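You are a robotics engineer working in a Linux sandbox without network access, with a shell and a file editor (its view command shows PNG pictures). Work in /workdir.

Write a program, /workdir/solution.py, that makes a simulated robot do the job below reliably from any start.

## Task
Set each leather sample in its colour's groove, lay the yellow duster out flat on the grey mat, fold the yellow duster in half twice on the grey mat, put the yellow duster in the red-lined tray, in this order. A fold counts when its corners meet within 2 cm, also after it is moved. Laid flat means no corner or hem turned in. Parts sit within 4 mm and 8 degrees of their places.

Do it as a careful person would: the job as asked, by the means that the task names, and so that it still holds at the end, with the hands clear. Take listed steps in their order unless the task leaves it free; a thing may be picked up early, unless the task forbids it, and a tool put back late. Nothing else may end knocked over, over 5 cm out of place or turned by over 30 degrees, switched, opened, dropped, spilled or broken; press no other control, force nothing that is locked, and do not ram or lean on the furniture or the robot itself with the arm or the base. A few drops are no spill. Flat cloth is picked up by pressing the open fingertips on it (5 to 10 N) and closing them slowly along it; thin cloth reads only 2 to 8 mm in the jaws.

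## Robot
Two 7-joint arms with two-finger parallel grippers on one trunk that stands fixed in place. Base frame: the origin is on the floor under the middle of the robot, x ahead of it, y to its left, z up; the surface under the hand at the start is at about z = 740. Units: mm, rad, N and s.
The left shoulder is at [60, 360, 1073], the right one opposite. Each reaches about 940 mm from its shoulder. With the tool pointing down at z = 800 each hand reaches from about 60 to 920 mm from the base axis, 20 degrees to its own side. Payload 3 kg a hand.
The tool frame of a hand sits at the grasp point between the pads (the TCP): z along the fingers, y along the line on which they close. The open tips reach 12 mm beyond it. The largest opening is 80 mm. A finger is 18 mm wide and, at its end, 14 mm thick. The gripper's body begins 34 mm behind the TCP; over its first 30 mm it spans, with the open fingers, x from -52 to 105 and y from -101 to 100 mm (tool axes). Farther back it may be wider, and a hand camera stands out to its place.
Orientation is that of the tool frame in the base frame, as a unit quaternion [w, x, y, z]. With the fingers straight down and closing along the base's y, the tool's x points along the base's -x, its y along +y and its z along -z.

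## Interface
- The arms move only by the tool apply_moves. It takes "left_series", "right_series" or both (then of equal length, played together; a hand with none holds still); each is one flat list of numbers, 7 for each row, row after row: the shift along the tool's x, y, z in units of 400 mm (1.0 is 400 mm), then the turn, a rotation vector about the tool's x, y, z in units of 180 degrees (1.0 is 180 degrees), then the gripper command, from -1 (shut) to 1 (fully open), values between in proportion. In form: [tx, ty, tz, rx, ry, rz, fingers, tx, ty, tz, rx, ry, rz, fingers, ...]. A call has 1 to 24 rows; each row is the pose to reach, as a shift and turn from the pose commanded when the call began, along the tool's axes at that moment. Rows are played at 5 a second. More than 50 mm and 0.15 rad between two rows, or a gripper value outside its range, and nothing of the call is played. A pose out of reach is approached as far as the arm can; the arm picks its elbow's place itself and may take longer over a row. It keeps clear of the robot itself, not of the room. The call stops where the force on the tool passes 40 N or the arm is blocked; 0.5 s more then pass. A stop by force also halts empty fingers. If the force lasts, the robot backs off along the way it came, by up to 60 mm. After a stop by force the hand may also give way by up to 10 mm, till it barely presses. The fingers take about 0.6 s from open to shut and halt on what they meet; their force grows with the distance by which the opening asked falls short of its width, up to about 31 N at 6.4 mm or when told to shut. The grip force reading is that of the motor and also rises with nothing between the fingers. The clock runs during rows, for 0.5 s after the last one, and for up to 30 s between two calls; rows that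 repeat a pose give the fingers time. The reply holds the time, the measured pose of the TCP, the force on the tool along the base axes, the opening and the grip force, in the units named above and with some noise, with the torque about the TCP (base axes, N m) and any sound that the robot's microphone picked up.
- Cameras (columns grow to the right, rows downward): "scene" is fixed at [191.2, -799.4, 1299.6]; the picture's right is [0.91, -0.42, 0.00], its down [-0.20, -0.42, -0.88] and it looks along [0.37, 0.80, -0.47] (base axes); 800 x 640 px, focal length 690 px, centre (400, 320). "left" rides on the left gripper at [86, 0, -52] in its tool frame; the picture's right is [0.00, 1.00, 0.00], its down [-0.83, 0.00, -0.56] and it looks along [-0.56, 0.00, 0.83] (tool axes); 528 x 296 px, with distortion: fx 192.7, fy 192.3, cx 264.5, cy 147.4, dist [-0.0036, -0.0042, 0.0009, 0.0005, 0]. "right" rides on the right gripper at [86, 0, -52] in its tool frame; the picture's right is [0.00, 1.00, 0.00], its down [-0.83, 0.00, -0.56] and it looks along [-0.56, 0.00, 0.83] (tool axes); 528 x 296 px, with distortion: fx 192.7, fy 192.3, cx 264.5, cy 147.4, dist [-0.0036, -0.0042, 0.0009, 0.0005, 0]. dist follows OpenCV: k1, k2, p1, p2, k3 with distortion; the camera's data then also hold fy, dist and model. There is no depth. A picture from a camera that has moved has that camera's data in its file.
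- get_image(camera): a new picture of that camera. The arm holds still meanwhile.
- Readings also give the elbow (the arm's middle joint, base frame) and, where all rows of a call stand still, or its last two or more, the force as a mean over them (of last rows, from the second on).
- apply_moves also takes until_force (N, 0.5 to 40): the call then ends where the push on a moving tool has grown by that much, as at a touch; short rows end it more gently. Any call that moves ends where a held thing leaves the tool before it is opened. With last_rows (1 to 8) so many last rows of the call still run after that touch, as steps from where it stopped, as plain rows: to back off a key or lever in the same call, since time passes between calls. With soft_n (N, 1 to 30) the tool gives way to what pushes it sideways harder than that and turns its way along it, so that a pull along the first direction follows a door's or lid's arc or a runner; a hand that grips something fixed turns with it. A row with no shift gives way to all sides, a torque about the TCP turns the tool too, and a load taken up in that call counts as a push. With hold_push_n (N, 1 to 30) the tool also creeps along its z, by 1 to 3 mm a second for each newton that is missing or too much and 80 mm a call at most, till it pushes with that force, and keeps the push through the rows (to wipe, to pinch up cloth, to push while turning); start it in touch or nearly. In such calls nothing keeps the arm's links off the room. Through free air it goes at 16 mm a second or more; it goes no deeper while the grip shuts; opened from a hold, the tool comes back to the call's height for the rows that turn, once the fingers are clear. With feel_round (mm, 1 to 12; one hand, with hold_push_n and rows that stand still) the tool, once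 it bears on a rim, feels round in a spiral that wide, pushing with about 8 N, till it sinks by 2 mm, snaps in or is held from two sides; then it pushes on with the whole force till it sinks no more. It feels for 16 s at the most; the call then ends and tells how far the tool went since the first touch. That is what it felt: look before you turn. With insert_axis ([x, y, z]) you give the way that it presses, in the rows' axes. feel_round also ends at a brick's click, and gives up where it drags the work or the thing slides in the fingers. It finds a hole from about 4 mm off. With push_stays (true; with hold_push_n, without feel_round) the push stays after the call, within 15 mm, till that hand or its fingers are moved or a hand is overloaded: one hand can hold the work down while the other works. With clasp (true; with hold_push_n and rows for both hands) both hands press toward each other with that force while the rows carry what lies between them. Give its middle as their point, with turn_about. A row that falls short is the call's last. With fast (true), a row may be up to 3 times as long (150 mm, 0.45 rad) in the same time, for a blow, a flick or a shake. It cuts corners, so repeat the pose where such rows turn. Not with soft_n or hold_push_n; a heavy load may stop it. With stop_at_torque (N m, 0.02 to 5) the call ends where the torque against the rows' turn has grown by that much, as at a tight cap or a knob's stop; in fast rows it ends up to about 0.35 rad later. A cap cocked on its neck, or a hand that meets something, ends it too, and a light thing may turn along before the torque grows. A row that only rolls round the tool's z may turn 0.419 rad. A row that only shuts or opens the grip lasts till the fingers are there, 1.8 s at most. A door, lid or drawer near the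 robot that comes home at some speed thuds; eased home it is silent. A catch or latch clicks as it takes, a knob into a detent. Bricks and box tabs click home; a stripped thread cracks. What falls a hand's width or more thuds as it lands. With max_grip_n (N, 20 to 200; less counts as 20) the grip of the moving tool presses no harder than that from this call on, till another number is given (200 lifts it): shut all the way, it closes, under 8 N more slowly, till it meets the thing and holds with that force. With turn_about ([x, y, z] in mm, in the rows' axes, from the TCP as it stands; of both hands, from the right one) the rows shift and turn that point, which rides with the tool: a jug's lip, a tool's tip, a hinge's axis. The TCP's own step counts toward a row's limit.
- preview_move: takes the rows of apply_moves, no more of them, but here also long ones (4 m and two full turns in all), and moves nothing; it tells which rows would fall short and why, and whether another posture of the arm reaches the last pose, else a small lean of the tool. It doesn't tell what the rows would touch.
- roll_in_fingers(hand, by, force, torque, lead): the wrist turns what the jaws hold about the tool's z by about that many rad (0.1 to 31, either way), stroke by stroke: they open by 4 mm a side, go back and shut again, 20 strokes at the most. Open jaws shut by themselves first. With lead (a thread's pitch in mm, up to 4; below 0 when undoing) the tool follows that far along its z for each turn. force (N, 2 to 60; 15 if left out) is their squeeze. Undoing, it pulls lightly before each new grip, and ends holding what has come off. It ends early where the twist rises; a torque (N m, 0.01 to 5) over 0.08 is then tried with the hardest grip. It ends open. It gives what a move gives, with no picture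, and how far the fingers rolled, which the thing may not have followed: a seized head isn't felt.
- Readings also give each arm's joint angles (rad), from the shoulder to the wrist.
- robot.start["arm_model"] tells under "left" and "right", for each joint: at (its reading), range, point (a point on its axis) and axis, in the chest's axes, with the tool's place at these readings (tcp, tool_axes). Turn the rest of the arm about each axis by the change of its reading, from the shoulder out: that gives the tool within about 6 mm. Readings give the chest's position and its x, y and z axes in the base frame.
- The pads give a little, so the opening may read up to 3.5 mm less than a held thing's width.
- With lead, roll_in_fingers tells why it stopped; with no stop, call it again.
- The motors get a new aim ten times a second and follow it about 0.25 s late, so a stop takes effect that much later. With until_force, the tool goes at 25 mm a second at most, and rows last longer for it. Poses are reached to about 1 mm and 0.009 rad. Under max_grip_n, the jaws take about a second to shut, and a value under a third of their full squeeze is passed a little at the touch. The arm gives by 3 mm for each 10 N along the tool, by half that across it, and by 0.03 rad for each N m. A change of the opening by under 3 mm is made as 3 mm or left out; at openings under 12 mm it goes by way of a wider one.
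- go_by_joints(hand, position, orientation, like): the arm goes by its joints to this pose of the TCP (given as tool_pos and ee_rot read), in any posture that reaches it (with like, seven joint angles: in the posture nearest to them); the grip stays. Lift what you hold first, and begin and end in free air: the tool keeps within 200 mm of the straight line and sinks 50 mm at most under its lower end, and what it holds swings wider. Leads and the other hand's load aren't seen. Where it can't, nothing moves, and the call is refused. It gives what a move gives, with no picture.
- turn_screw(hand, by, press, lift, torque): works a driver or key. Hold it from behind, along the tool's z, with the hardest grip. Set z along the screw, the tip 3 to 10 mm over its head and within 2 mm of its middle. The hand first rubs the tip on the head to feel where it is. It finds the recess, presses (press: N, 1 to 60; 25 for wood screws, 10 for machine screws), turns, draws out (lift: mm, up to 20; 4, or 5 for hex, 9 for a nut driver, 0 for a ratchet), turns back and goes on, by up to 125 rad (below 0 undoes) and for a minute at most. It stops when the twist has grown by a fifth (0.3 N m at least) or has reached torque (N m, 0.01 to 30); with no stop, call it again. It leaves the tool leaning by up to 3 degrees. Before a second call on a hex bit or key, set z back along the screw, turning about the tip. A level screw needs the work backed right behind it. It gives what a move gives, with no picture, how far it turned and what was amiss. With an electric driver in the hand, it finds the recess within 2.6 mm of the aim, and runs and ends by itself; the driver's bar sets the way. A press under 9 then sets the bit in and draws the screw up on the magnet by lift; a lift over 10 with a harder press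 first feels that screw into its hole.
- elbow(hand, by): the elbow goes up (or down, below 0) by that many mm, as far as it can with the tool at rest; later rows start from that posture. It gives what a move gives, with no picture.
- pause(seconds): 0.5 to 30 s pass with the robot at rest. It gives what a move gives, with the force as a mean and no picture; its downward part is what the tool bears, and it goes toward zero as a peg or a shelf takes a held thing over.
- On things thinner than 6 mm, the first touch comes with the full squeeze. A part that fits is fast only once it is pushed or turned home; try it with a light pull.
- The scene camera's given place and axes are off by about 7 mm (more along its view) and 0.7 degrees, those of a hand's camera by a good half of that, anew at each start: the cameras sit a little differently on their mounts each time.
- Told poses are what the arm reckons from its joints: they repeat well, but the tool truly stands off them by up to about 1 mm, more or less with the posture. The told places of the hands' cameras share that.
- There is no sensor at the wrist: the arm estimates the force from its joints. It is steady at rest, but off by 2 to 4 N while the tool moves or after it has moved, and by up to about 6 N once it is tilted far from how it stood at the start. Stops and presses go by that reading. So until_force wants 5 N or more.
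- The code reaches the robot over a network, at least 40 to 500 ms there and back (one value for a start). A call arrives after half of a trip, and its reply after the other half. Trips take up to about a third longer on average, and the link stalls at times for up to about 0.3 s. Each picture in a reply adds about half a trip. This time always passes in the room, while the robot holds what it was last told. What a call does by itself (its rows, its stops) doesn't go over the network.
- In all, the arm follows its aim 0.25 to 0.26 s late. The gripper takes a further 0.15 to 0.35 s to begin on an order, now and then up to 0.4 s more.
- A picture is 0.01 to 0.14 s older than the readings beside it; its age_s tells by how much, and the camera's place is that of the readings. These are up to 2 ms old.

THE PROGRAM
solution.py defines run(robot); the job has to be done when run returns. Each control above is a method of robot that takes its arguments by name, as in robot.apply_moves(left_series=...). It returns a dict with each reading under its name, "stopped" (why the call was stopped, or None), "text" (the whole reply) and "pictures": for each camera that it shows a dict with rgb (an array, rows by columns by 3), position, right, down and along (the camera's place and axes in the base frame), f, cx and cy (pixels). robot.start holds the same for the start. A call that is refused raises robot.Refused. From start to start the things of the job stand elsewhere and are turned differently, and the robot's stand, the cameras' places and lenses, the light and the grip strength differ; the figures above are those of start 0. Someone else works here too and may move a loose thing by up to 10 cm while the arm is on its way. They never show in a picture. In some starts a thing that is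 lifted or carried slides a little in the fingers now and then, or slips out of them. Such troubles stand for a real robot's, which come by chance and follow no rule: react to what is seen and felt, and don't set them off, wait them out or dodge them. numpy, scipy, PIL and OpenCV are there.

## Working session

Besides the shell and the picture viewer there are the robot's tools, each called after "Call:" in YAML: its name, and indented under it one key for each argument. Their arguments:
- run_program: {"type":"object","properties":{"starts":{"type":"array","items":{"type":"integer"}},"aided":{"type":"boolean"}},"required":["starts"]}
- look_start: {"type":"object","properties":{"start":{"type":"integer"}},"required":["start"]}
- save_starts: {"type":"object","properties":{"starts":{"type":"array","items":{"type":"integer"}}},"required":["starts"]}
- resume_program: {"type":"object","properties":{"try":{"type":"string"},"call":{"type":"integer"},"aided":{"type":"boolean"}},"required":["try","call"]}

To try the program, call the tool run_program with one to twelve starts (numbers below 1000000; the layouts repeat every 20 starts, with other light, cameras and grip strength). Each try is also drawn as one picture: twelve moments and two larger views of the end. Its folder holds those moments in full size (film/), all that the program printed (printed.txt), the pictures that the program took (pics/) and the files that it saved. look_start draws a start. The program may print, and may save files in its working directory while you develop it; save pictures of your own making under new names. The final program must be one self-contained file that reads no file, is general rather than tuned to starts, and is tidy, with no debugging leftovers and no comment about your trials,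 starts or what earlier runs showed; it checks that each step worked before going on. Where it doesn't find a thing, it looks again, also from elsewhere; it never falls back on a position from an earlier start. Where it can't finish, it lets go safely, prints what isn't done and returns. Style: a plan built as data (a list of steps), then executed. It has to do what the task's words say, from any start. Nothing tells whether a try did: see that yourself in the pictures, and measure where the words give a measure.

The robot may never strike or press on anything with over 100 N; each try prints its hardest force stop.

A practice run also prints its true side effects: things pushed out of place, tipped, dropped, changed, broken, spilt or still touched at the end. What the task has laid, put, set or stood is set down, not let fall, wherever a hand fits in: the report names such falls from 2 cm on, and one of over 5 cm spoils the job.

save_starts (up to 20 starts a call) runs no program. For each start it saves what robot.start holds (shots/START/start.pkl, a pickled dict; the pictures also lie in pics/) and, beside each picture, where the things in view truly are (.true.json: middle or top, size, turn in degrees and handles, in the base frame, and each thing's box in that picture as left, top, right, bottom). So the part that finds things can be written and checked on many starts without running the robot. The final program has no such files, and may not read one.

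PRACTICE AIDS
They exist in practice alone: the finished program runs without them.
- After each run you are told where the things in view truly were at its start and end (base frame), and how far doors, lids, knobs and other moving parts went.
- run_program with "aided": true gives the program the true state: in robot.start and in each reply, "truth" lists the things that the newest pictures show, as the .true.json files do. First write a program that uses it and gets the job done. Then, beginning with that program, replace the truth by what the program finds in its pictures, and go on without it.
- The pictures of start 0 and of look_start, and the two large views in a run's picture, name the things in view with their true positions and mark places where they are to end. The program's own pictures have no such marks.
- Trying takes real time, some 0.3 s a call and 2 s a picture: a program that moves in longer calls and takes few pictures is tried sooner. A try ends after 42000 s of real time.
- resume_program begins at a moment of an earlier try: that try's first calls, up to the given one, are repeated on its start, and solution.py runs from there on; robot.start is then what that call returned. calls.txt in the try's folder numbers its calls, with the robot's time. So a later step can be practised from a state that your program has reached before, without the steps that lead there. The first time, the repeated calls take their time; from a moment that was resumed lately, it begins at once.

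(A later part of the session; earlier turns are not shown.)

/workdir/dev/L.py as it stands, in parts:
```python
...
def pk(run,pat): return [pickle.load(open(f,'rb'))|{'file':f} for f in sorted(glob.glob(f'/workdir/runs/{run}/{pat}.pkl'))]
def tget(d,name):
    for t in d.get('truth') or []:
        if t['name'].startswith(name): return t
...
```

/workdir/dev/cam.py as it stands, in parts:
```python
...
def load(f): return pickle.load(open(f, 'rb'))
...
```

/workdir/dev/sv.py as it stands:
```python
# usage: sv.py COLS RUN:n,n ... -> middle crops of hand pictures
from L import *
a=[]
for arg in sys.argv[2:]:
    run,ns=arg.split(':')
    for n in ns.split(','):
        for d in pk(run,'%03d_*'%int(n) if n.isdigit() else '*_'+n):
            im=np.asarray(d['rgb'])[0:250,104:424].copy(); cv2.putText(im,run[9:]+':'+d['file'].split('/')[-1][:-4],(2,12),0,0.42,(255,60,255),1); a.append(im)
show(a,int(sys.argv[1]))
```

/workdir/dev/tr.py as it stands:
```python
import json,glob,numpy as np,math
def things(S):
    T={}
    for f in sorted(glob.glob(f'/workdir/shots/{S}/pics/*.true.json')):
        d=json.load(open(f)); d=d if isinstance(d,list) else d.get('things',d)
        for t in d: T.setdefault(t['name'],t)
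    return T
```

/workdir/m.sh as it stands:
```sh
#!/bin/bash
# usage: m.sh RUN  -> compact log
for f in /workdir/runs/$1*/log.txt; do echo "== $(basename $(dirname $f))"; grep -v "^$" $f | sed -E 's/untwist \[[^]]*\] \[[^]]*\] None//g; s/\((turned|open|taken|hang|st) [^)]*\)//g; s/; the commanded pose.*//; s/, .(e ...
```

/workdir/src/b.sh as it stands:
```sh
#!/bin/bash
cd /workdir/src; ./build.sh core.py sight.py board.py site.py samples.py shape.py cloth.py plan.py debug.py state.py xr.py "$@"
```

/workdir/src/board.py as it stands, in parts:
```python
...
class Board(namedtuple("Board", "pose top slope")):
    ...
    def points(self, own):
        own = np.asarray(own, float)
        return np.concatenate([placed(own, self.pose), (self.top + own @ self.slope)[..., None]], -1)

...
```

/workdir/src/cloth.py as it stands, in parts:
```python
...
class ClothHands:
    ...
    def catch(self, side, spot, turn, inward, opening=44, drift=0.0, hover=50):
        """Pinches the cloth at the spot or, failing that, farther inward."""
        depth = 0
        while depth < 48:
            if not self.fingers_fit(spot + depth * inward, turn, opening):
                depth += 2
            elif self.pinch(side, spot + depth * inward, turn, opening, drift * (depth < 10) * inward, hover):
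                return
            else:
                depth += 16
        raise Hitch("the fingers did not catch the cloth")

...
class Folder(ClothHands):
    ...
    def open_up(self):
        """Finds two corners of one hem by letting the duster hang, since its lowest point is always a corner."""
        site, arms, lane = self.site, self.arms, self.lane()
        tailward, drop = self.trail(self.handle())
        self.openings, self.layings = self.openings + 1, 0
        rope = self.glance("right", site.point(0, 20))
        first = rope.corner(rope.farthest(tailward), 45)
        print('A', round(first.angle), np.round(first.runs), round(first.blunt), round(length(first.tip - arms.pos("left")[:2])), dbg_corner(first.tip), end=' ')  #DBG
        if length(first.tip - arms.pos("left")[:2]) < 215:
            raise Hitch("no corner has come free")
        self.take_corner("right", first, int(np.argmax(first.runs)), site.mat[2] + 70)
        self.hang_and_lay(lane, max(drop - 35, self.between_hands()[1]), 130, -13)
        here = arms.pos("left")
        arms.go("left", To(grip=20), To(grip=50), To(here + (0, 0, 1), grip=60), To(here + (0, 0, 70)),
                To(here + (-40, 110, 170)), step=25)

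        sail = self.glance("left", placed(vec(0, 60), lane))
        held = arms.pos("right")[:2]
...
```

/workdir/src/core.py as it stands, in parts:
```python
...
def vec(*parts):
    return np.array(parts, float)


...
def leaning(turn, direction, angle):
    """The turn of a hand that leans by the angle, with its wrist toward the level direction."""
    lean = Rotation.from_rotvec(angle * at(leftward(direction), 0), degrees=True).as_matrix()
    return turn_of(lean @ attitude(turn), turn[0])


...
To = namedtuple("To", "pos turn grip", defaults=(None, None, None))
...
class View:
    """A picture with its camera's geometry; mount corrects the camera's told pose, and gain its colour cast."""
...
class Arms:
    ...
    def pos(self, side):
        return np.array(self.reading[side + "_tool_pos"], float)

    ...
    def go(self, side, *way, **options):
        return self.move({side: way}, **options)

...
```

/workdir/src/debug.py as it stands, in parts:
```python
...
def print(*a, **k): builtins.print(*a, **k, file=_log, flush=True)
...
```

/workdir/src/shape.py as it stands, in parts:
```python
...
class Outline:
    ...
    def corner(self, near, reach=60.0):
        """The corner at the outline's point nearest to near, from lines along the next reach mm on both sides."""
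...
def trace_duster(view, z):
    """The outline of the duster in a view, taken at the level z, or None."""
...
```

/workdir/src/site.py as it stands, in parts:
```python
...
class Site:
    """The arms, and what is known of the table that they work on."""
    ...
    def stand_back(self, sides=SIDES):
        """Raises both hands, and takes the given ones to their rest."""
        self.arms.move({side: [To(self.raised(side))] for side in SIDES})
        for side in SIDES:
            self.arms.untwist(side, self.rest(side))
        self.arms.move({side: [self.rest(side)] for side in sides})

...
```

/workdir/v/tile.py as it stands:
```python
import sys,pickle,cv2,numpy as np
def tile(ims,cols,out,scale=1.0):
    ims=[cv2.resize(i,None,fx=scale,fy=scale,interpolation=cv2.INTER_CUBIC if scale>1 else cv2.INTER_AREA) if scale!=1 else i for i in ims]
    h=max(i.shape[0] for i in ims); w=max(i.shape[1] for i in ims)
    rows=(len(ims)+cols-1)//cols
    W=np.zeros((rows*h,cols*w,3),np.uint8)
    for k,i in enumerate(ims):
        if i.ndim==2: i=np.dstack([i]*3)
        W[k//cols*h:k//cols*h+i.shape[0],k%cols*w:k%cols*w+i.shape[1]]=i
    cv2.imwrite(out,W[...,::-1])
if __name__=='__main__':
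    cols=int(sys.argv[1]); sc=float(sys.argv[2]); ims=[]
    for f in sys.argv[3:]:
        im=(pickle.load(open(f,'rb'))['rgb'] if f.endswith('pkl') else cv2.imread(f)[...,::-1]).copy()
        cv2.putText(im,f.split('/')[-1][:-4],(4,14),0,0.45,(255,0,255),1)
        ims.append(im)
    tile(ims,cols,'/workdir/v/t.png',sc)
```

Call:
run_program:
  starts: [47]
  aided: true

```text
start 47: the program ran to its end; ended at 121 s after 53 calls; force stops 8, the hardest at 52 N; side effects: none; picture: runs/125_start47/film.png
truly, at the start (base frame, mm): grooved sample board middle [369.0, -308.0, 746.0], turned -90.0 degrees; tan leather sample middle [618.0, -331.0, 745.0], turned -99.0 degrees; black leather sample middle [506.0, -332.0, 745.0], turned -90.0 degrees; red leather sample middle [610.0, -214.0, 746.0], turned 174.0 degrees; teal leather sample middle [507.0, -218.0, 745.0], turned -106.0 degrees; brown studded leather sample middle [278.0, -276.0, 745.0], turned -1.0 degrees; silver glitter leather sample middle [496.0, -293.0, 745.0], turned -78.0 degrees; pink glitter leather sample middle [563.0, -394.0, 745.0], turned 97.0 degrees; yellow duster middle [630.0, 337.0, 755.0], its own corners [[705.0, 374.0, 741.0], [728.0, 296.0, 748.0], [556.0, 352.0, 741.0], [573.0, 405.0, 741.0]], 28% lying open; grey mat top [467.0, 10.0, 742.0], turned 90.0 degrees; cloth tray top [377.0, 334.0, 744.0], turned -91.0 degrees; sample leaflet middle [805.0, -232.0, 873.0], turned -86.0 degrees; red-lined tray middle [377.0, 334.0, 752.0], turned -91.0 degrees; folded teal t-shirt middle [422.0, -552.0, 771.0], turned -89.0 degrees; folded teal t-shirt middle [425.0, -548.0, 750.0], turned -91.0 degrees
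truly, at the end (base frame, mm): grooved sample board middle [369.0, -308.0, 746.0], turned -90.0 degrees; tan leather sample middle [618.0, -331.0, 745.0], turned -99.0 degrees; black leather sample middle [506.0, -332.0, 745.0], turned -90.0 degrees; red leather sample middle [610.0, -214.0, 746.0], turned 174.0 degrees; teal leather sample middle [507.0, -218.0, 745.0], turned -106.0 degrees; brown studded leather sample middle [278.0, -276.0, 745.0], turned -1.0 degrees; silver glitter leather sample middle [496.0, -293.0, 745.0], turned -78.0 degrees; pink glitter leather sample middle [563.0, -394.0, 745.0], turned 97.0 degrees; yellow duster middle [630.0, 337.0, 755.0], its own corners [[705.0, 374.0, 741.0], [728.0, 296.0, 748.0], [556.0, 352.0, 741.0], [573.0, 405.0, 741.0]], 28% lying open; grey mat top [467.0, 10.0, 742.0], turned 90.0 degrees; cloth tray top [377.0, 334.0, 744.0], turned -91.0 degrees; folded teal t-shirt middle [422.0, -552.0, 771.0], turned -89.0 degrees; folded teal t-shirt middle [425.0, -548.0, 750.0], turned -91.0 degrees; red-lined tray middle [377.0, 334.0, 752.0], turned -91.0 degrees; blue-lined tray middle [632.0, -555.0, 750.0], turned -90.0 degrees; pink tin middle [407.0, -755.0, 755.0], turned -90.0 degrees
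```

```bash
cd /workdir; cat $(ls -d runs/*_start47 | tail -1)/log.txt | grep -v "^FORCE" | sed -E "s/\['go[^]]*\]//" | cut -c1-140
```

```text
(360, 170) -12 0 [0.576, 0.358, 0.138, 2.651, 1.55, 0.11, -2.41]
5.1 STOP 13.3  stopped in row 5 (left hand): the force on the tool passed its limit at 40 N (the readings are from after the 
(352, 111) -12 0 [0.525, 0.405, 0.318, 2.597, 1.443, 0.021, -2.199]
4.1 9.6 13.7 STOP 28.5  stopped in row 6 (left hand): the force on the tool passed its limit at 49 N (the readings are from after the 
(360, 170) 10 0 [0.424, 0.328, 0.066, 2.7, -0.733, 0.26, -0.358]
3.9 8.0 10.9 STOP 43.6  stopped in row 6 (left hand): the force on the tool passed its limit at 40 N (the readings are from after the 
(352, 111) 10 0 [0.454, 0.372, 0.187, 2.608, -0.665, 0.344, -0.293]
4.1 7.3 13.6 STOP 58.8  stopped in row 6 (left hand): the force on the tool passed its limit at 51 N (the readings are from after the 
(360, 170) 0 -40 [-0.565, 0.581, 0.829, 2.653, -1.401, 0.428, -0.003]
STOP 70.5  stopped in row 6 (left hand): the force on the tool passed its limit at 40 N (the readings are from after the 
STOP 79.2  stopped in row 11 (left hand): the force on the tool passed its limit at 40 N (the readings are from after the
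(360, 170) 0 100 [0.037, 0.384, 0.297, 2.707, -1.031, 0.127, -0.232]
4.4 7.3 11.2 13.9 STOP 98.4  stopped in row 5 (left hand): the force on the tool passed its limit at 52 N (the readings are from after the 
(352, 111) 0 0 [0.026, 0.445, 0.464, 2.621, -1.04, 0.229, -0.094]
3.5 7.7 10.6 12.0 STOP 118.4  stopped in row 4 (left hand): the force on the tool passed its limit at 40 N (the readings are from after the 
```

```bash
cd /workdir; ./m.sh 119 | grep -E "^==|^spread.*tip" | sed -E 's/spread: (flaws \{[^}]*\} )?//; s/\[[ 0-9]+\. +[0-9]+\.\] //g; s/ has come free//; s/the fingers did not catch the cloth/miss/; s/span //g; s/STOP.*\] /STOP /' | cut -c1-170
```

```text
== 119_start40
 tip #2:45 w3.1 hang 330 [17 0.31] A 74 4 318 #0:2 w2.2 285>295 [18 0.37] D 96 2 256 #3:3 w2.2 234>254 [19 0.77] 
 tip #0:1 w2.2 hang 364 [41 0.36] A 73 7 358 #0:6 w2.5 326>330 [42 0.49] D 99 5 257 #3:3 w2.2 232>248 [43 0.79] 
 tip #2:1 w0.6 w0.8 hang 398 [61 0.24] A 89 5 516 #3:5 w2.8 493>491 [62 0.27] D 172 0 266 #0:16 SHORT
 tip #2:3 w2.0 hang 200 [66 0.20] A 96 2 214 #0:10 !no corner
 tip #2:6 w2.2 hang 290 [70 0.31] A 93 3 319 #1:57 w9.0 289>287 [71 0.40] D 92 2 252 #2:3 w2.0 221>262 [73 0.26] 
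 tip #1:42 w2.2 hang 286 [75 0.28] A 68 5 288 #3:26 w2.0 267>267 [76 0.47] D 92 2 236 #2:2 w2.2 210>244 [77 0.71] 
== 119_start42
 tip #2:41 w2.2 hang 316 [17 0.34] A 89 3 329 #0:1 w1.6 295>297 [18 0.42] D 91 3 277 #3:2 w1.7 251>264 [19 0.69] 
 tip #0:4 w0.0 w0.0 w1.0 hang 278 [43 0.23] A 96 7 330 #1:124 SHORT
 tip #2:136 w1.9 hang 272 [47 0.28] A 50 19 267 #0:20 STOP stopped in row 9 (right hand): the held thing left the tool
 tip #1:4 w1.8 hang 366 [64 0.34] A 83 10 352 #0:18 w2.5 321>331 [65 0.45] D 94 3 247 #3:2 w1.9 224>249 [66 0.84] 
 tip #0:2 w0.2 w0.2 w0.4 !miss
 tip #2:123 w2.2 hang 200 [90 0.25] A 33 0 247 #0:5 w2.6 216>218 [91 0.40] D 93 4 233 #3:2 w1.6 206>234 [92 0.63] 
== 119_start43
 tip #2:38 w1.5 hang 300 [17 0.33] A 88 3 281 #0:2 w2.4 261>264 [18 0.39] D 105 8 262 #3:17 w1.5 238>249 [19 0.91] 
 tip #2:1 w2.7 hang 372 [36 0.51] A 91 3 346 #1:2 w2.4 315>337 [37 0.42] D 90 4 250 #2:5 w2.0 226>247 [38 0.78] 
 tip #2:3 w2.6 hang 332 [59 0.38] A 148 0 283 #1:15 w2.0 251>296 [60 0.48] D 93 1 259 #0:1 w1.5 227>235 [61 0.40] 
 tip #1:28 w3.6 hang 284 [63 0.30] A 100 6 271 #3:7 w2.0 238>248 [64 0.30] D 96 4 202 #2:43 w2.0 175>214 [65 0.66] 
== 119_start45
 tip #2:49 w2.7 hang 290 [18 0.32] A 59 8 334 #0:10 w2.3 311>312 [19 0.43] D 91 3 264 #1:3 w0.0 w2.1 237>264 [20 0.76] 
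 tip #0:2 w0.8 hang 398 [37 0.25] A 100 5 506 #0:5 w2.1 474>474 [38 0.39] D 91 2 295 #0:125 !miss
 tip #1:30 w8.0 hang 200 [42 0.17] A 93 2 172 #0:10 !no corner
 tip #1:107 w3.6 hang 200 [46 0.17] A 62 8 184 #0:10 !no corner
 tip #0:7 w4.0 hang 200 [50 0.12] A 152 0 105 #3:97 !no corner
 tip #1:124 w2.7 hang 200 [54 0.11] A 73 3 138 #0:4 !no corner
 tip #0:8 w2.5 hang 282 [58 0.35] A 83 5 298 #2:6 w1.9 270>268 [59 0.32] D 131 6 217 #3:11 w2.1 170>215 [60 0.65] 
 tip #2:11 w1.9 hang 332 [66 0.32] A 44 9 351 #0:7 w1.7 320>320 [67 0.41] D 121 7 254 #3:3 w1.9 202>230 [68 0.67] 
== 119_start49
 tip #2:43 w1.9 hang 288 [22 0.27] A 70 1 303 #0:10 w2.3 279>276 [23 0.44] D 93 3 233 #1:3 w2.3 204>226 [24 0.63] 
 tip #0:38 w0.0 w0.0 w0.0 !miss
 tip #3:20 w1.9 hang 312 [31 0.32] A 97 3 280 #1:3 w1.9 247>276 [32 0.41] D 91 5 256 #0:3 w2.3 231>264 [33 0.89] 
 tip #3:1 w1.9 hang 326 [52 0.34] A 98 1 324 #1:3 w2.3 292>292 [53 0.39] D 93 1 241 #0:2 w0.0 w1.9 223>262 [54 0.74] 
 tip #0:1 w1.9 hang 356 [69 0.38] A 84 7 322 #1:5 w0.0 w1.9 289>321 [70 0.46] D 95 2 274 #2:3 w1.9 250>263 [71 0.84] 
== 119_start50
 tip #2:54 w2.4 hang 312 [17 0.31] A 52 7 322 #0:2 w2.4 301>301 [18 0.32] D 86 2 226 #1:14 w2.4 201>263 [19 0.88] [20 0.95 295x298 k-11 d6] [21 0.96 296x297 k-3 d5] 
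 tip #1:3 w2.0 hang 346 [48 0.37] A 94 1 325 #1:3 w2.4 293>310 [49 0.41] D 94 2 261 #2:2 w2.0 232>262 [50 0.81] 
 tip #0:1 w2.0 hang 350 [71 0.34] A 152 0 302 #1:30 w10.4 270>315 [72 0.45] D 97 2 254 #0:1 w0.8 231>264 [74 0.30] 
 tip #1:2 w1.6 hang 314 [76 0.37] A 102 6 286 #3:10 w2.0 254>279 [77 0.45] D 93 3 256 #2:1 w2.4 231>246 [79 0.43] 
 tip #3:7 w2.0 hang 290 [81 0.28] A 83 2 298 #1:12 w2.0 269>267 [82 0.36] D 92 2 239 #2:1 w2.4 209>235 [83 0.74] 
== 119_start51
 tip #2:51 w2.0 hang 324 [17 0.35] A 54 7 322 #0:6 w2.0 293>291 [18 0.40] D 83 4 223 #1:33 w2.0 207>213 [19 0.86] 
 tip #1:1 w2.3 hang 276 [42 0.29] A 65 6 275 #0:132 w2.3 258>256 [43 0.29] D 92 5 112 #0:5 !no second corner
 tip #2:33 w2.7 hang 200 [47 0.28] A 127 1 231 #3:10 w2.3 199>198 [48 0.22] D 168 0 124 #1:80 !no second corner
 tip #1:81 w2.0 hang 200 [52 0.22] A 87 4 210 #0:1 !no corner
 tip #2:92 w3.9 hang 200 [56 0.16] A 92 4 124 #0:1 !no corner
 tip #1:95 w9.0 hang 200 [60 0.32] A 89 3 248 #0:1 w2.3 216>216 [61 0.31] D 66 12 219 #3:26 w0.0 w0.0 w0.0 !miss
 tip #2:39 w3.5 hang 200 [65 0.21] A 78 15 229 #0:59 w3.9 194>196 [66 0.25] D 92 3 221 #3:13 w2.0 201>264 [67 0.63] 
== 119_start54
 tip #2:45 w4.8 hang 300 [17 0.35] A 45 11 327 #0:0 w2.2 297>296 [18 0.43] D 82 3 244 #1:11 w2.0 223>240 [19 0.61] 
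 tip #0:1 w0.0 w0.0 w0.0 !miss
 tip #2:129 w2.2 hang 200 [45 0.29] A 75 4 258 #0:3 w2.2 232>229 [46 0.40] D 95 2 249 #3:1 SHORT
 tip #3:3 w2.2 hang 334 [49 0.35] A 91 5 317 #1:3 w2.2 285>297 [50 0.41] D 103 4 256 #2:3 w2.0 231>254 [51 0.82] 
 tip #1:28 w2.2 hang 296 [63 0.29] A 93 8 287 #3:7 w2.2 257>261 [64 0.39] D 91 5 249 #0:3 w2.0 229>263 [65 0.71] 
== 119_start57
 tip #2:78 w2.3 hang 200 [20 0.28] A 87 3 261 #0:4 w2.0 235>236 [21 0.41] D 92 2 262 #3:1 w2.2 235>256 [22 0.84] 
 tip #2:3 w2.0 hang 360 [42 0.32] A 71 11 339 #1:9 w2.0 308>325 [43 0.46] D 98 1 277 #0:0 w2.3 248>265 [44 0.94 298x291 k0 d10] 
 tip #0:2 w0.0 w2.0 hang 316 [63 0.27] A 90 2 330 #0:4 w0.0 w0.0 w1.7 292>292 [64 0.52] D 98 2 275 #3:1 w1.8 243>263 [65 0.72] 
== 119_start59
 tip #2:53 w2.9 hang 294 [17 0.24] A 97 4 286 #0:14 w2.6 255>259 [18 0.44] D 93 2 269 #3:2 w1.8 238>264 [20 0.32] 
 tip #1:1 w2.1 hang 346 [22 0.47] A 89 4 333 #3:2 w2.3 299>311 [23 0.39] D 98 2 253 #0:2 w0.0 w2.1 235>262 [24 0.77] 
 tip #3:14 w2.9 hang 200 [33 0.25] A 63 7 221 #0:65 w2.6 190>189 [34 0.25] D 97 1 118 #1:4 !no second corner
 tip #0:65 w2.1 hang 282 [38 0.36] A 96 5 293 #3:15 w2.1 261>261 [39 0.43] D 88 4 245 #2:2 w0.8 222>262 [41 0.32] 
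 tip #3:13 w3.4 hang 200 [43 0.25] A 93 3 256 #1:2 w2.1 225>223 [44 0.18] D 167 0 136 #2:81 !no second corner
 tip #1:11 w3.4 hang 200 [48 0.22] A 97 8 239 #3:17 w2.9 208>208 [49 0.23] D 148 0 156 #2:67 !no second corner
 tip #0:63 w0.0 w3.1 hang 200 [53 0.22] A 102 9 219 #3:9 w2.3 190>187 [54 0.16] D 166 0 147 #2:54 !no second corner
 tip #1:51 w2.6 hang 278 [58 0.32] A 83 6 259 #0:4 w1.8 228>243 [59 0.35] D 98 8 235 #3:28 w2.1 207>231 [60 0.70] 
```

```bash
cd /workdir/dev; cat L.py | head -40; cat > t45.py <<'E'
from L import *
import re
D=[]
for f in sorted(glob.glob('/workdir/runs/1[01]*/log.txt')):
    run=f.split('/')[-2]
    tr=sorted(int(p.split('/')[-1][:3]) for p in glob.glob('/workdir/runs/%s/*_trail.pkl'%run))
    for k,n in enumerate(tr):
        if k==0: continue
        ds=[d for m in (n-1,) for d in pk(run,'%03d_*'%m) if 'stack' not in d['file']]
        if not ds: continue
        d=ds[0]; v=View(d,d['mount'],d['gain']); o=trace_duster(v,744); t=tget(d,'yellow')
        if o is None or t is None: continue
        c=np.array(t['own_corners'])[:,:2]
        if np.linalg.norm(c-c.mean(0),axis=1).max()<35: continue
        D.append((run,n,o.points,o.middle,c,[o.corner(p,45) for p in o.points[::2]]))
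pickle.dump([(r,n,p[::2],m,c,[(k.angle,k.blunt) for k in ks]) for r,n,p,m,c,ks in D],open('/tmp/heaps.pk','wb')); print(len(D))
E
python3 t45.py; cat > t46.py <<'E'
import pickle,numpy as np
D=pickle.load(open('/tmp/heaps.pk','rb'))
def ev(name,f):
    r=[]
    for run,n,p,m,c,ks in D:
        ks=np.array(ks); s=f(p-m,ks[:,0],ks[:,1]); r.append(np.linalg.norm(c-p[s.argmax()],axis=1).min())
    r=np.array(r); print(name,(r<12).mean().round(2),(r<35).mean().round(2))
N=lambda o:np.linalg.norm(o,axis=1)
for a in (225,180,270,45): ev('dist+bias%d'%a,lambda o,an,b:N(o)+0.2*o@[np.cos(np.radians(a)),np.sin(np.radians(a))])
def sharp(o,k):
    a,b=np.roll(o,k,0)-o,np.roll(o,-k,0)-o
    return np.degrees(np.arctan2(b[:,0]*a[:,1]-b[:,1]*a[:,0],(a*b).sum(1)))%360
for w in (0.5,1,2):
  for k in (2,3,5): ev('sharp %s %s'%(w,k),lambda o,an,b:N(o)-w*np.maximum(sharp(o,k),90))
for w in (0.5,1,2): ev('sq %s'%w,lambda o,an,b:N(o)-w*(np.maximum(sharp(o,3),90)+0.5*abs(sharp(o,8)-90)))
for w in (0.5,1,2): ev('sq+b %s'%w,lambda o,an,b:N(o)+0.2*o@[-.7,-.7]-w*(np.maximum(sharp(o,3),90)))
E
python3 t46.py
```

```text
import sys, glob, pickle, numpy as np, cv2, time
np.set_printoptions(precision=2, suppress=True, linewidth=170)
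sys.path.insert(0,'/workdir/v'); sys.path.insert(0,'/workdir/dev')
from tile import tile
from tr import things
import os
for m in ('core','sight','board','site','samples','shape','cloth'):
    f=f'/workdir/src/{m}.py'
    if os.path.exists(f): exec(compile(open(f).read(),f,'exec'),globals())
def pk(run,pat): return [pickle.load(open(f,'rb'))|{'file':f} for f in sorted(glob.glob(f'/workdir/runs/{run}/{pat}.pkl'))]
def tget(d,name):
    for t in d.get('truth') or []:
        if t['name'].startswith(name): return t
def show(ims,cols,scale=1): tile([np.clip(i,0,255).astype(np.uint8) for i in ims],cols,'/workdir/v/t.png',scale)
106
dist+bias225 0.58 0.8
dist+bias180 0.69 0.87
dist+bias270 0.58 0.76
dist+bias45 0.28 0.54
sharp 0.5 2 0.63 0.8
sharp 0.5 3 0.62 0.81
sharp 0.5 5 0.59 0.81
sharp 1 2 0.65 0.82
sharp 1 3 0.66 0.82
sharp 1 5 0.6 0.81
sharp 2 2 0.65 0.83
sharp 2 3 0.68 0.82
sharp 2 5 0.61 0.81
sq 0.5 0.61 0.79
sq 1 0.61 0.79
sq 2 0.64 0.79
sq+b 0.5 0.6 0.8
sq+b 1 0.63 0.83
sq+b 2 0.67 0.83
```

```bash
cd /workdir; for f in runs/119*/log.txt runs/116*/log.txt; do grep -A1 "SHORT" $f | grep -v "^--" | sed -E 's/.*SHORT/SHORT/; s/array//g; s/out of reach, approached as far as the arm can//; s/(left|right) joints allow.*//; s/ an arm can.*//; s/\(1 is at the shoulder\)//; s/ +/ /g' | paste - - | sed "s#^#${f:5:11} #" | cut -c1-520; done
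```

```text
119_start40 SHORT [('left', ([ 371., -214., 940., 4., -6., 0., 44.]), ([ 514., 8., 1021.]), [0.407, 0.243, 0.225, 1.859, 0.096, 1.244, 0.614])] left hand : row 4 (row 4: the arm would meet the other arm; short by 36.0 mm and 0.052 rad) 	STOP 1023.1 ['go:313', 'open_up:1761', 'spread:1875', 'spread:2219']
119_start42 SHORT [('right', ([359., 276., 770., -5., 0., 0., 44.]), ([457., 167., 916.]), [0.789, 0.564, 0.12, 1.66, 0.096, 1.028, 0.892])] right hand : row 7 (row 7: the arm would meet the other arm; short by 35.0 mm and 0.035 rad) 	STOP 520.3 ['go:313', 'travel:865', 'press:1528', 'pinch:1536']
119_start45 SHORT [('left', ([ 559., -77., 764., -180., -20., 0., 0.]), ([552., -44., 787.]), [2.864, -1.724, -1.604, 1.478, -1.393, 1.653, -1.934]), ('right', ([451., -85., 764., -0., -20., 0., 0.]), ([454., -61., 779.]), [0.585, 0.452, -0.031, 2.361, -1.421, 0.175, 1.951])] left hand : row 10 (row 10: joint 1, 2 at its end ; short by 14.0 mm and 0.0 rad) 	STOP 1500.6 ['fold_second:1970', 'execute:2072', 'run:2226', '<module>:75']
119_start54 SHORT [('left', ([470., -12., 940., -40., -6., 0., 44.]), ([ 597., -24., 1036.]), [0.316, 0.597, 0.368, 1.307, -0.051, 1.538, 0.534])] left hand : row 2 (row 2: the arm would meet the other arm; short by 19.0 mm and 0.087 rad) 	STOP 682.9 ['go:313', 'open_up:1761', 'spread:1875', 'spread:2219']
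119_start57 SHORT [('left', ([ 559., -39., 753., -180., -16., 1., 14.]), ([560., -39., 768.]), [0.674, 0.822, -0.047, 1.62, 0.271, 0.935, -2.683])] left hand : row 2 (row 2: the arm would meet the other arm; short by 3.0 mm and 0.0 rad) 	STOP 1579.5 ['go:313', 'touch:320', 'press:1529', 'fold_second:1977']
116_start41 SHORT [('right', ([455., -70., 765., 0., -20., 0., 0.]), ([455., -47., 778.]), [0.59, 0.469, -0.014, 2.337, -1.368, 0.183, 1.918]), ('left', ([ 571., -64., 765., -180., -20., 0., 0.]), ([565., -36., 782.]), [2.862, -1.724, -1.607, 1.445, -1.391, 1.653, -1.965])] left hand : row 10 (row 10: joint 1, 2 at its end ; short by 8.0 mm and 0.0 rad) 	STOP 1165.8 ['fold_second:1969', 'execute:2071', 'run:2225', '<module>:75']
116_start46 SHORT [('left', ([419., 54., 940., -51., -6., 0., 44.]), ([ 524., -7., 1057.]), [0.354, 0.363, 0.284, 1.599, 0.131, 1.517, 0.595])] left hand : row 1 (row 1: the arm would meet the other arm; short by 19.0 mm and 0.105 rad) 	STOP 885.4 ['go:313', 'open_up:1761', 'spread:1875', 'spread:2218']
116_start48 SHORT [('right', ([ 648., 30., 1063., 0., 18., 0., 44.]), ([ 636., -17., 1042.]), [2.859, -1.152, -1.627, 1.278, -1.005, 1.784, 0.81])] right hand : row 13 (row 13: joint 1 at its end ; short by 25.0 mm and 0.105 rad) 	STOP 217.6 ['go:313', 'travel:865', 'look_down:1466', 'glance:1489']
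116_start48 SHORT [('right', ([ 648., 30., 1063., 0., 18., 0., 44.]), ([ 633., -16., 1043.]), [2.861, -1.134, -1.644, 1.283, -0.984, 1.775, 0.801])] right hand : row 13 (row 13: joint 1 at its end ; short by 24.0 mm and 0.105 rad) 	STOP 1120.0 ['go:313', 'travel:865', 'look_down:1466', 'glance:1489']
```

```bash
cd /workdir/src; cat > x27.py <<'E'
def run(robot):
    site = Site(robot); a = site.arms
    for x, y, tr, tl in ((455, -70, (0, -20, 0), (-180, -20, 0)), (455, 140, (0, -20, 0), (-180, -20, 0)), (455, -70, (0, -20, 0), leaning((-180, -20, 0), vec(0, 1), 8)),
                      (455, -70, leaning((0, -20, 0), vec(0, -1), 10), (-180, -20, 0)), (455, -70, (0, -25, 0), (-180, -25, 0)), (415, -70, (0, -20, 0), (-180, -20, 0)), (495, -70, (0, -20, 0), (-180, -20, 0)), (455, -70, (0, -10, 0), (-180, -20, 0))):
      print('\n', x, y, np.round(tr), np.round(tl), end=': ')
      try:
        site.stand_back()
        a.go('right', To(vec(x, y, 880), tr, 0), To(vec(x, y, 790)))
        a.go('left', To(vec(x + 190, 200, 900), tl, 0), To(vec(x + 190, y, 850)), To(vec(x + 160, y, 790)))
        for span in range(140, 75, -10):
            a.go('left', To(vec(x + span, y, 790), tl))
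            print('%d:%.0f/%.2f' % (span, a.pos('left')[0] - x, a.reading['left_joint angles'][2]), end=' ')
      except Hitch as e: pass
      with suppress(Hitch): a.go('left', To(vec(x + 190, y + 30, 850)), To(vec(x + 150, 250, 900)))
E
./b.sh x27.py
```

```text
built
```

Call:
run_program:
  starts: [48]
  aided: true

```text
start 48: the program ran to its end; ended at 226 s after 113 calls; force stops 0; side effects: none; picture: runs/126_start48/film.png
truly, at the start (base frame, mm): grooved sample board middle [512.0, -200.0, 748.0], turned 109.0 degrees; tan leather sample middle [776.0, -293.0, 745.0], turned -94.0 degrees; black leather sample middle [656.0, -348.0, 745.0], turned -92.0 degrees; red leather sample middle [795.0, -345.0, 745.0], turned -91.0 degrees; teal leather sample middle [474.0, -371.0, 745.0], turned -101.0 degrees; brown studded leather sample middle [714.0, -391.0, 745.0], turned 93.0 degrees; silver glitter leather sample middle [668.0, -302.0, 745.0], turned -100.0 degrees; pink glitter leather sample middle [775.0, -244.0, 745.0], turned 105.0 degrees; yellow duster middle [827.0, 297.0, 759.0], its own corners [[906.0, 349.0, 741.0], [915.0, 251.0, 748.0], [754.0, 309.0, 743.0], [841.0, 380.0, 741.0]], 26% lying open; grey mat top [617.0, 10.0, 742.0], turned 90.0 degrees; cloth tray top [532.0, 339.0, 744.0], turned -91.0 degrees; red-lined tray middle [532.0, 339.0, 752.0], turned -91.0 degrees; folded teal t-shirt middle [573.0, -552.0, 771.0], turned -89.0 degrees; folded teal t-shirt middle [576.0, -548.0, 750.0], turned -91.0 degrees
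truly, at the end (base frame, mm): grooved sample board middle [512.0, -200.0, 748.0], turned 109.0 degrees; tan leather sample middle [776.0, -293.0, 745.0], turned -94.0 degrees; black leather sample middle [656.0, -348.0, 745.0], turned -92.0 degrees; red leather sample middle [795.0, -345.0, 745.0], turned -91.0 degrees; teal leather sample middle [474.0, -371.0, 745.0], turned -101.0 degrees; brown studded leather sample middle [714.0, -391.0, 745.0], turned 93.0 degrees; silver glitter leather sample middle [668.0, -302.0, 745.0], turned -100.0 degrees; pink glitter leather sample middle [775.0, -244.0, 745.0], turned 105.0 degrees; yellow duster middle [827.0, 297.0, 759.0], its own corners [[906.0, 349.0, 741.0], [915.0, 251.0, 748.0], [754.0, 309.0, 743.0], [841.0, 380.0, 741.0]], 26% lying open; grey mat top [617.0, 10.0, 742.0], turned 90.0 degrees; cloth tray top [532.0, 339.0, 744.0], turned -91.0 degrees; red-lined tray middle [532.0, 339.0, 752.0], turned -91.0 degrees
```

```bash
cd /workdir; cat $(ls -d runs/*_start48 | tail -1)/log.txt | grep -v "^FORCE\|^STOP" | sed -E "s/array//g" | cut -c1-330
```

```text
 455 -70 [  0 -20   0] [-180  -20    0]: 140:140/-0.09 130:130/-0.08 120:119/-0.07 110:110/-0.08 100:100/-0.07 90:90/0.06 80:80/0.53 
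 455 140 [  0 -20   0] [-180  -20    0]: 140:140/0.53 130:130/0.54 120:120/0.55 110:110/0.55 100:100/0.56 90:90/0.56 80:80/0.57 
 455 -70 [  0 -20   0] [-183.  -20.    9.]: 140:141/0.57 130:130/0.58 120:121/0.58 110:110/0.60 100:100/0.60 90:90/0.61 80:80/0.61 
 455 -70 [ -4. -20.  11.] [-180  -20    0]: 140:139/0.64 130:130/0.64 120:121/0.65 110:110/0.66 100:100/0.66 90:90/0.67 80:81/0.67 
 455 -70 [  0 -25   0] [-180  -25    0]: untwist [-0.604, 0.429, 1.086, 2.489, -1.497, 0.358, 1.82] [-0.492, -0.531, 0.246, 2.779, 0.157, 0.888, -0.38] None 140:140/0.67 130:130/0.68 120:120/0.68 110:110/0.69 100:101/0.70 90:89/0.70 80:81/0.71 
 415 -70 [  0 -20   0] [-180  -20    0]: untwist [-0.483, 0.62, 0.756, 1.81, -0.312, 1.316, -2.73] [-1.056, -0.723, 0.815, 2.747, 0.597, 1.021, -0.721] None untwist [-1.435, -0.319, 2.089, 2.62, -0.421, 0.024, 1.143] [-0.414, -0.524, 0.162, 2.779, 0.106, 0.885, -0.342] None 140:139/0.73 130:130/0.73 120:121/0.76 110:109/0.76 100
 495 -70 [  0 -20   0] [-180  -20    0]: untwist [-0.646, 0.508, 0.895, 2.04, -0.335, 1.15, -2.697] [-0.935, -0.658, 0.698, 2.759, 0.492, 0.976, -0.641] None untwist [-1.218, -0.255, 1.962, 2.693, -0.19, 0.101, 0.977] [-0.358, -0.52, 0.105, 2.78, 0.066, 0.88, -0.309] None 140:139/0.66 130:130/0.67 120:120/0.71 110:109/0.72 100:1
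 455 -70 [  0 -10   0] [-180  -20    0]: untwist [-0.473, 0.698, 0.778, 1.695, -0.4, 1.304, -2.7] [-1.23, -0.864, 0.969, 2.726, 0.763, 1.138, -0.855] None 140:139/0.87 130:130/0.88 120:121/0.88 110:109/0.89 100:100/0.90 90:90/0.90 80:80/1.09 
```

```bash
cd /workdir/dev; python3 - <<'E'
import glob,pickle,numpy as np
out=[]
for f in sorted(glob.glob('/workdir/runs/11[69]*/*_fold_second.pkl')):
    d=pickle.load(open(f,'rb')); s=d['side']; r=d['reading']; o='left' if s=='right' else 'right'
    out.append('%s:%s%s %s/%.1f'%(f[23:25],f[26:29],s[0],np.round(r[s+'_joint angles'][:3],1),r[o+'_joint angles'][2]))
print(' | '.join(out).replace('  ',' '))
j={'left':[],'right':[]}
for f in sorted(glob.glob('/workdir/runs/119*/*.pkl')):
    r=pickle.load(open(f,'rb'))['reading']
    for s in j: j[s].append(r[s+'_joint angles'][2])
for s in j: print(s,np.histogram(j[s],[-3,-1.5,-.7,-.4,-.2,0,.2,.4,.7,1.5,3])[0])
E
grep -ho "untwist \[[^]]*\] \[[^]]*\]" ../runs/119*/log.txt | python3 -c "
import sys,re
L=[[float(x) for x in re.findall(r'-?[\d.]+',l)] for l in sys.stdin]
print(len(L),' '.join('%.1f>%.1f'%(l[2],l[9]) for l in L))"; grep -c refused ../runs/119*/log.txt | tr '\n' ' '
```

```text
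41:027l [ 0.3 0.6 -0. ]/-0.3 | 41:044l [0.1 0.6 0.2]/0.0 | 41:062l [ 2.5 -1. -2.1]/0.2 | 44:034r [0.1 0.9 0.6]/-0.5 | 44:059r [0.3 0.8 0.3]/-0.5 | 44:076r [0.3 0.8 0.3]/-0.5 | 46:033r [ 0.9 0.8 -0.4]/-0.4 | 47:045l [ 0.8 0.4 -0.4]/-0.2 | 48:035l [ 0.5 0.6 -0.2]/0.2 | 48:053l [0.2 0.6 0.1]/0.2 | 52:051l [0.1 0.4 0.1]/0.2 | 53:028r [0.5 0.9 0.4]/-0.3 | 53:052r [0.5 0.9 0.3]/-0.5 | 55:027r [ 0.8 0.9 -0.3]/-0.5 | 55:057r [0.3 0.9 0.4]/-0.5 | 40:028l [ 0.6 0.6 -0.3]/-0.4 | 40:052l [0.1 0.6 0.2]/0.1 | 40:085l [ 0.7 0.6 -0.5]/0.2 | 42:028l [ 0.7 0.6 -0.4]/-0.3 | 42:057l [0.1 0.6 0.2]/0.2 | 42:075l [ 0.9 0.7 -0.6]/-0.0 | 43:030l [0.2 0.6 0.1]/0.2 | 43:053l [ 0.5 0.6 -0.2]/0.2 | 45:028l [ 0.4 0.6 -0.1]/-0.2 | 45:078l [ 2.6 -0.9 -2.2]/0.2 | 49:044l [0.3 0.5 0.1]/0.2 | 49:062l [ 1.  0.6 -0.7]/-0.2 | 50:033l [ 0.5 0.5 -0.1]/-0.5 | 50:058l [0.2 0.5 0.2]/0.2 | 51:027r [ 0.9 1. -0.4]/-0.4 | 54:028r [ 0.7 0.9 -0.2]/-0.5 | 54:076r [0.3 0.9 0.4]/-0.5 | 57:035l [0.2 0.6 0.1]/0.0 | 57:056l [ 0.5 0.6 -0.2]/0.4 | 57:073l [ 0.8 0.6 -0.5]/0.2
left [  2   2  67 142 160 176 152 116   8   0]
right [  9  39 145 118 163 190 123  34   4   0]
70 -0.9>0.1 -0.8>-0.8 -0.7>-0.0 -0.8>0.4 1.0>0.1 0.2>0.8 2.0>0.4 -0.8>0.3 -0.8>0.3 0.8>0.1 -0.9>0.1 0.1>1.0 -1.0>0.1 2.0>0.3 -0.8>0.4 0.8>0.1 0.7>0.8 2.0>0.4 0.7>0.1 -0.8>0.3 -0.8>0.4 -1.0>0.1 0.9>0.2 -0.8>0.2 0.8>1.0 2.1>0.1 -0.8>0.3 -0.8>0.3 -0.8>0.3 -1.7>1.1 0.1>0.2 1.8>0.0 -0.8>0.8 1.9>0.5 0.8>0.0 -0.8>0.0 0.7>0.4 1.0>0.4 0.8>1.0 2.0>0.0 -0.8>0.1 -0.9>0.1 -1.1>0.1 -1.0>0.5 0.7>0.4 1.0>0.5 0.8>0.1 -0.9>0.1 -0.8>0.8 1.9>0.5 0.9>0.5 -0.8>0.5 0.7>0.4 -1.0>0.3 0.7>0.3 0.8>0.1 1.0>0.2 -0.9>0.2 0.4>1.0 1.9>0.2 -0.7>0.3 -0.8>0.2 0.7>0.3 -0.0>1.0 2.0>0.0 -0.8>0.3 -0.8>0.4 1.0>0.1 -2.0>1.1 1.6>0.1
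../runs/119_start40/log.txt:0 ../runs/119_start42/log.txt:0 ../runs/119_start43/log.txt:0 ../runs/119_start45/log.txt:0 ../runs/119_start49/log.txt:0 ../runs/119_start50/log.txt:0 ../runs/119_start51/log.txt:0 ../runs/119_start54/log.txt:0 ../runs/119_start57/log.txt:0 ../runs/119_start59/log.txt:0 
```

```bash
cd /workdir/dev; python3 - <<'E'
import glob,re,numpy as np
P=[];Q=[]
for f in sorted(glob.glob('/workdir/runs/11[69]*/log.txt')):
    L=open(f).read().split('>> ')
    for i,l in enumerate(L):
        if not l.startswith('spread'): continue
        b=re.findall(r'\[\d+ (\d\.\d\d)(?: \d+x\d+ k(-?\d+))?',l)
        if 'tip' in l: b=b[-3:] if len(b)>=5 and b[-2][1] else []
        ks=[int(k) if k else None for c,k in b]
        if len(ks)>=3:
            ks=ks[-3:] if len(ks)==3 or 'tip' in l else ks[-4:]
            P.append('%s:%s'%(f[23:25],'>'.join(map(str,ks)).replace('None','-')))
            m=i+1<len(L) and re.search(r'\(laid T2 (-?\d+),(-?\d+),\S+ T1 (-?\d+),(-?\d+)',L[i+1])
            if m and ks[-1] is not None: Q.append([ks[-1]]+list(map(int,m.groups())))
print(' '.join(P)); Q=np.array(Q); g=(np.abs(Q[:,[1,3]])<8).all(1)
for c in (2,4):
    p=np.polyfit(Q[g,0],Q[g,c],1); print(p,np.std(Q[g,c]-np.polyval(p,Q[g,0])),Q[g,c].mean(),Q[g,c].std())
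print(Q[g].mean(0),g.sum(),len(g))
E
```

```text
41:7>11>3 41:4>6>2 41:14>11>3 44:10>12>3 44:3>1>2 44:8>9>-1 44:2>7>1 46:10>5>1 46:-8>-2>-4 47:10>13>5 47:-15>-17>-8>-3 47:-4>2>-5 48:3>9>2 48:11>8>6>5 52:14>6>4 52:-10>-6>-7 52:1>-1>4 52:5>11>3 53:4>9>3 53:1>0>0 53:-3>0>0 53:12>14>4 55:7>8>3 55:->-3>1 40:12>8>7>6 40:13>14>5>4 40:-1>-6>0 42:17>12>8>7 42:8>10>1 42:9>10>4 43:5>2>0 43:1>-1>0 43:2>1>-4 43:1>7>1 43:-3>3>-2 45:13>12>4 45:->->5>7 49:2>1>-1 49:-7>-3>0 49:10>8>3 50:->-11>-3 50:-5>-6>-5>-4 50:-1>-2>-2 51:7>8>4 51:->->-1 51:9>7>3 51:9>7>5>5 54:6>10>3 54:->7>7 54:-6>-6>4 54:5>6>5 54:9>12>-1 54:2>1>2 57:4>5>3 57:-3>-4>1 57:3>2>1 57:1>3>2 59:4>1>6>4 59:->->-8 59:1>0>5>3
[-0.98093693 -2.11295883] 3.1836252101664773 -4.25 4.02336923485777
[-1.21273575  0.35631718] 3.2880116569878686 -2.2857142857142856 4.478975830454537
[ 2.17857143 -0.64285714 -4.25        0.         -2.28571429] 28 46
```

```bash
cd /workdir/dev; python3 sv.py 5 119_start42:52,53,54,55 116_start53:26 119_start51:70,72,78,84,85 119_start57:26,27,46 119_start50:22,23
```

```text
(no output)
```

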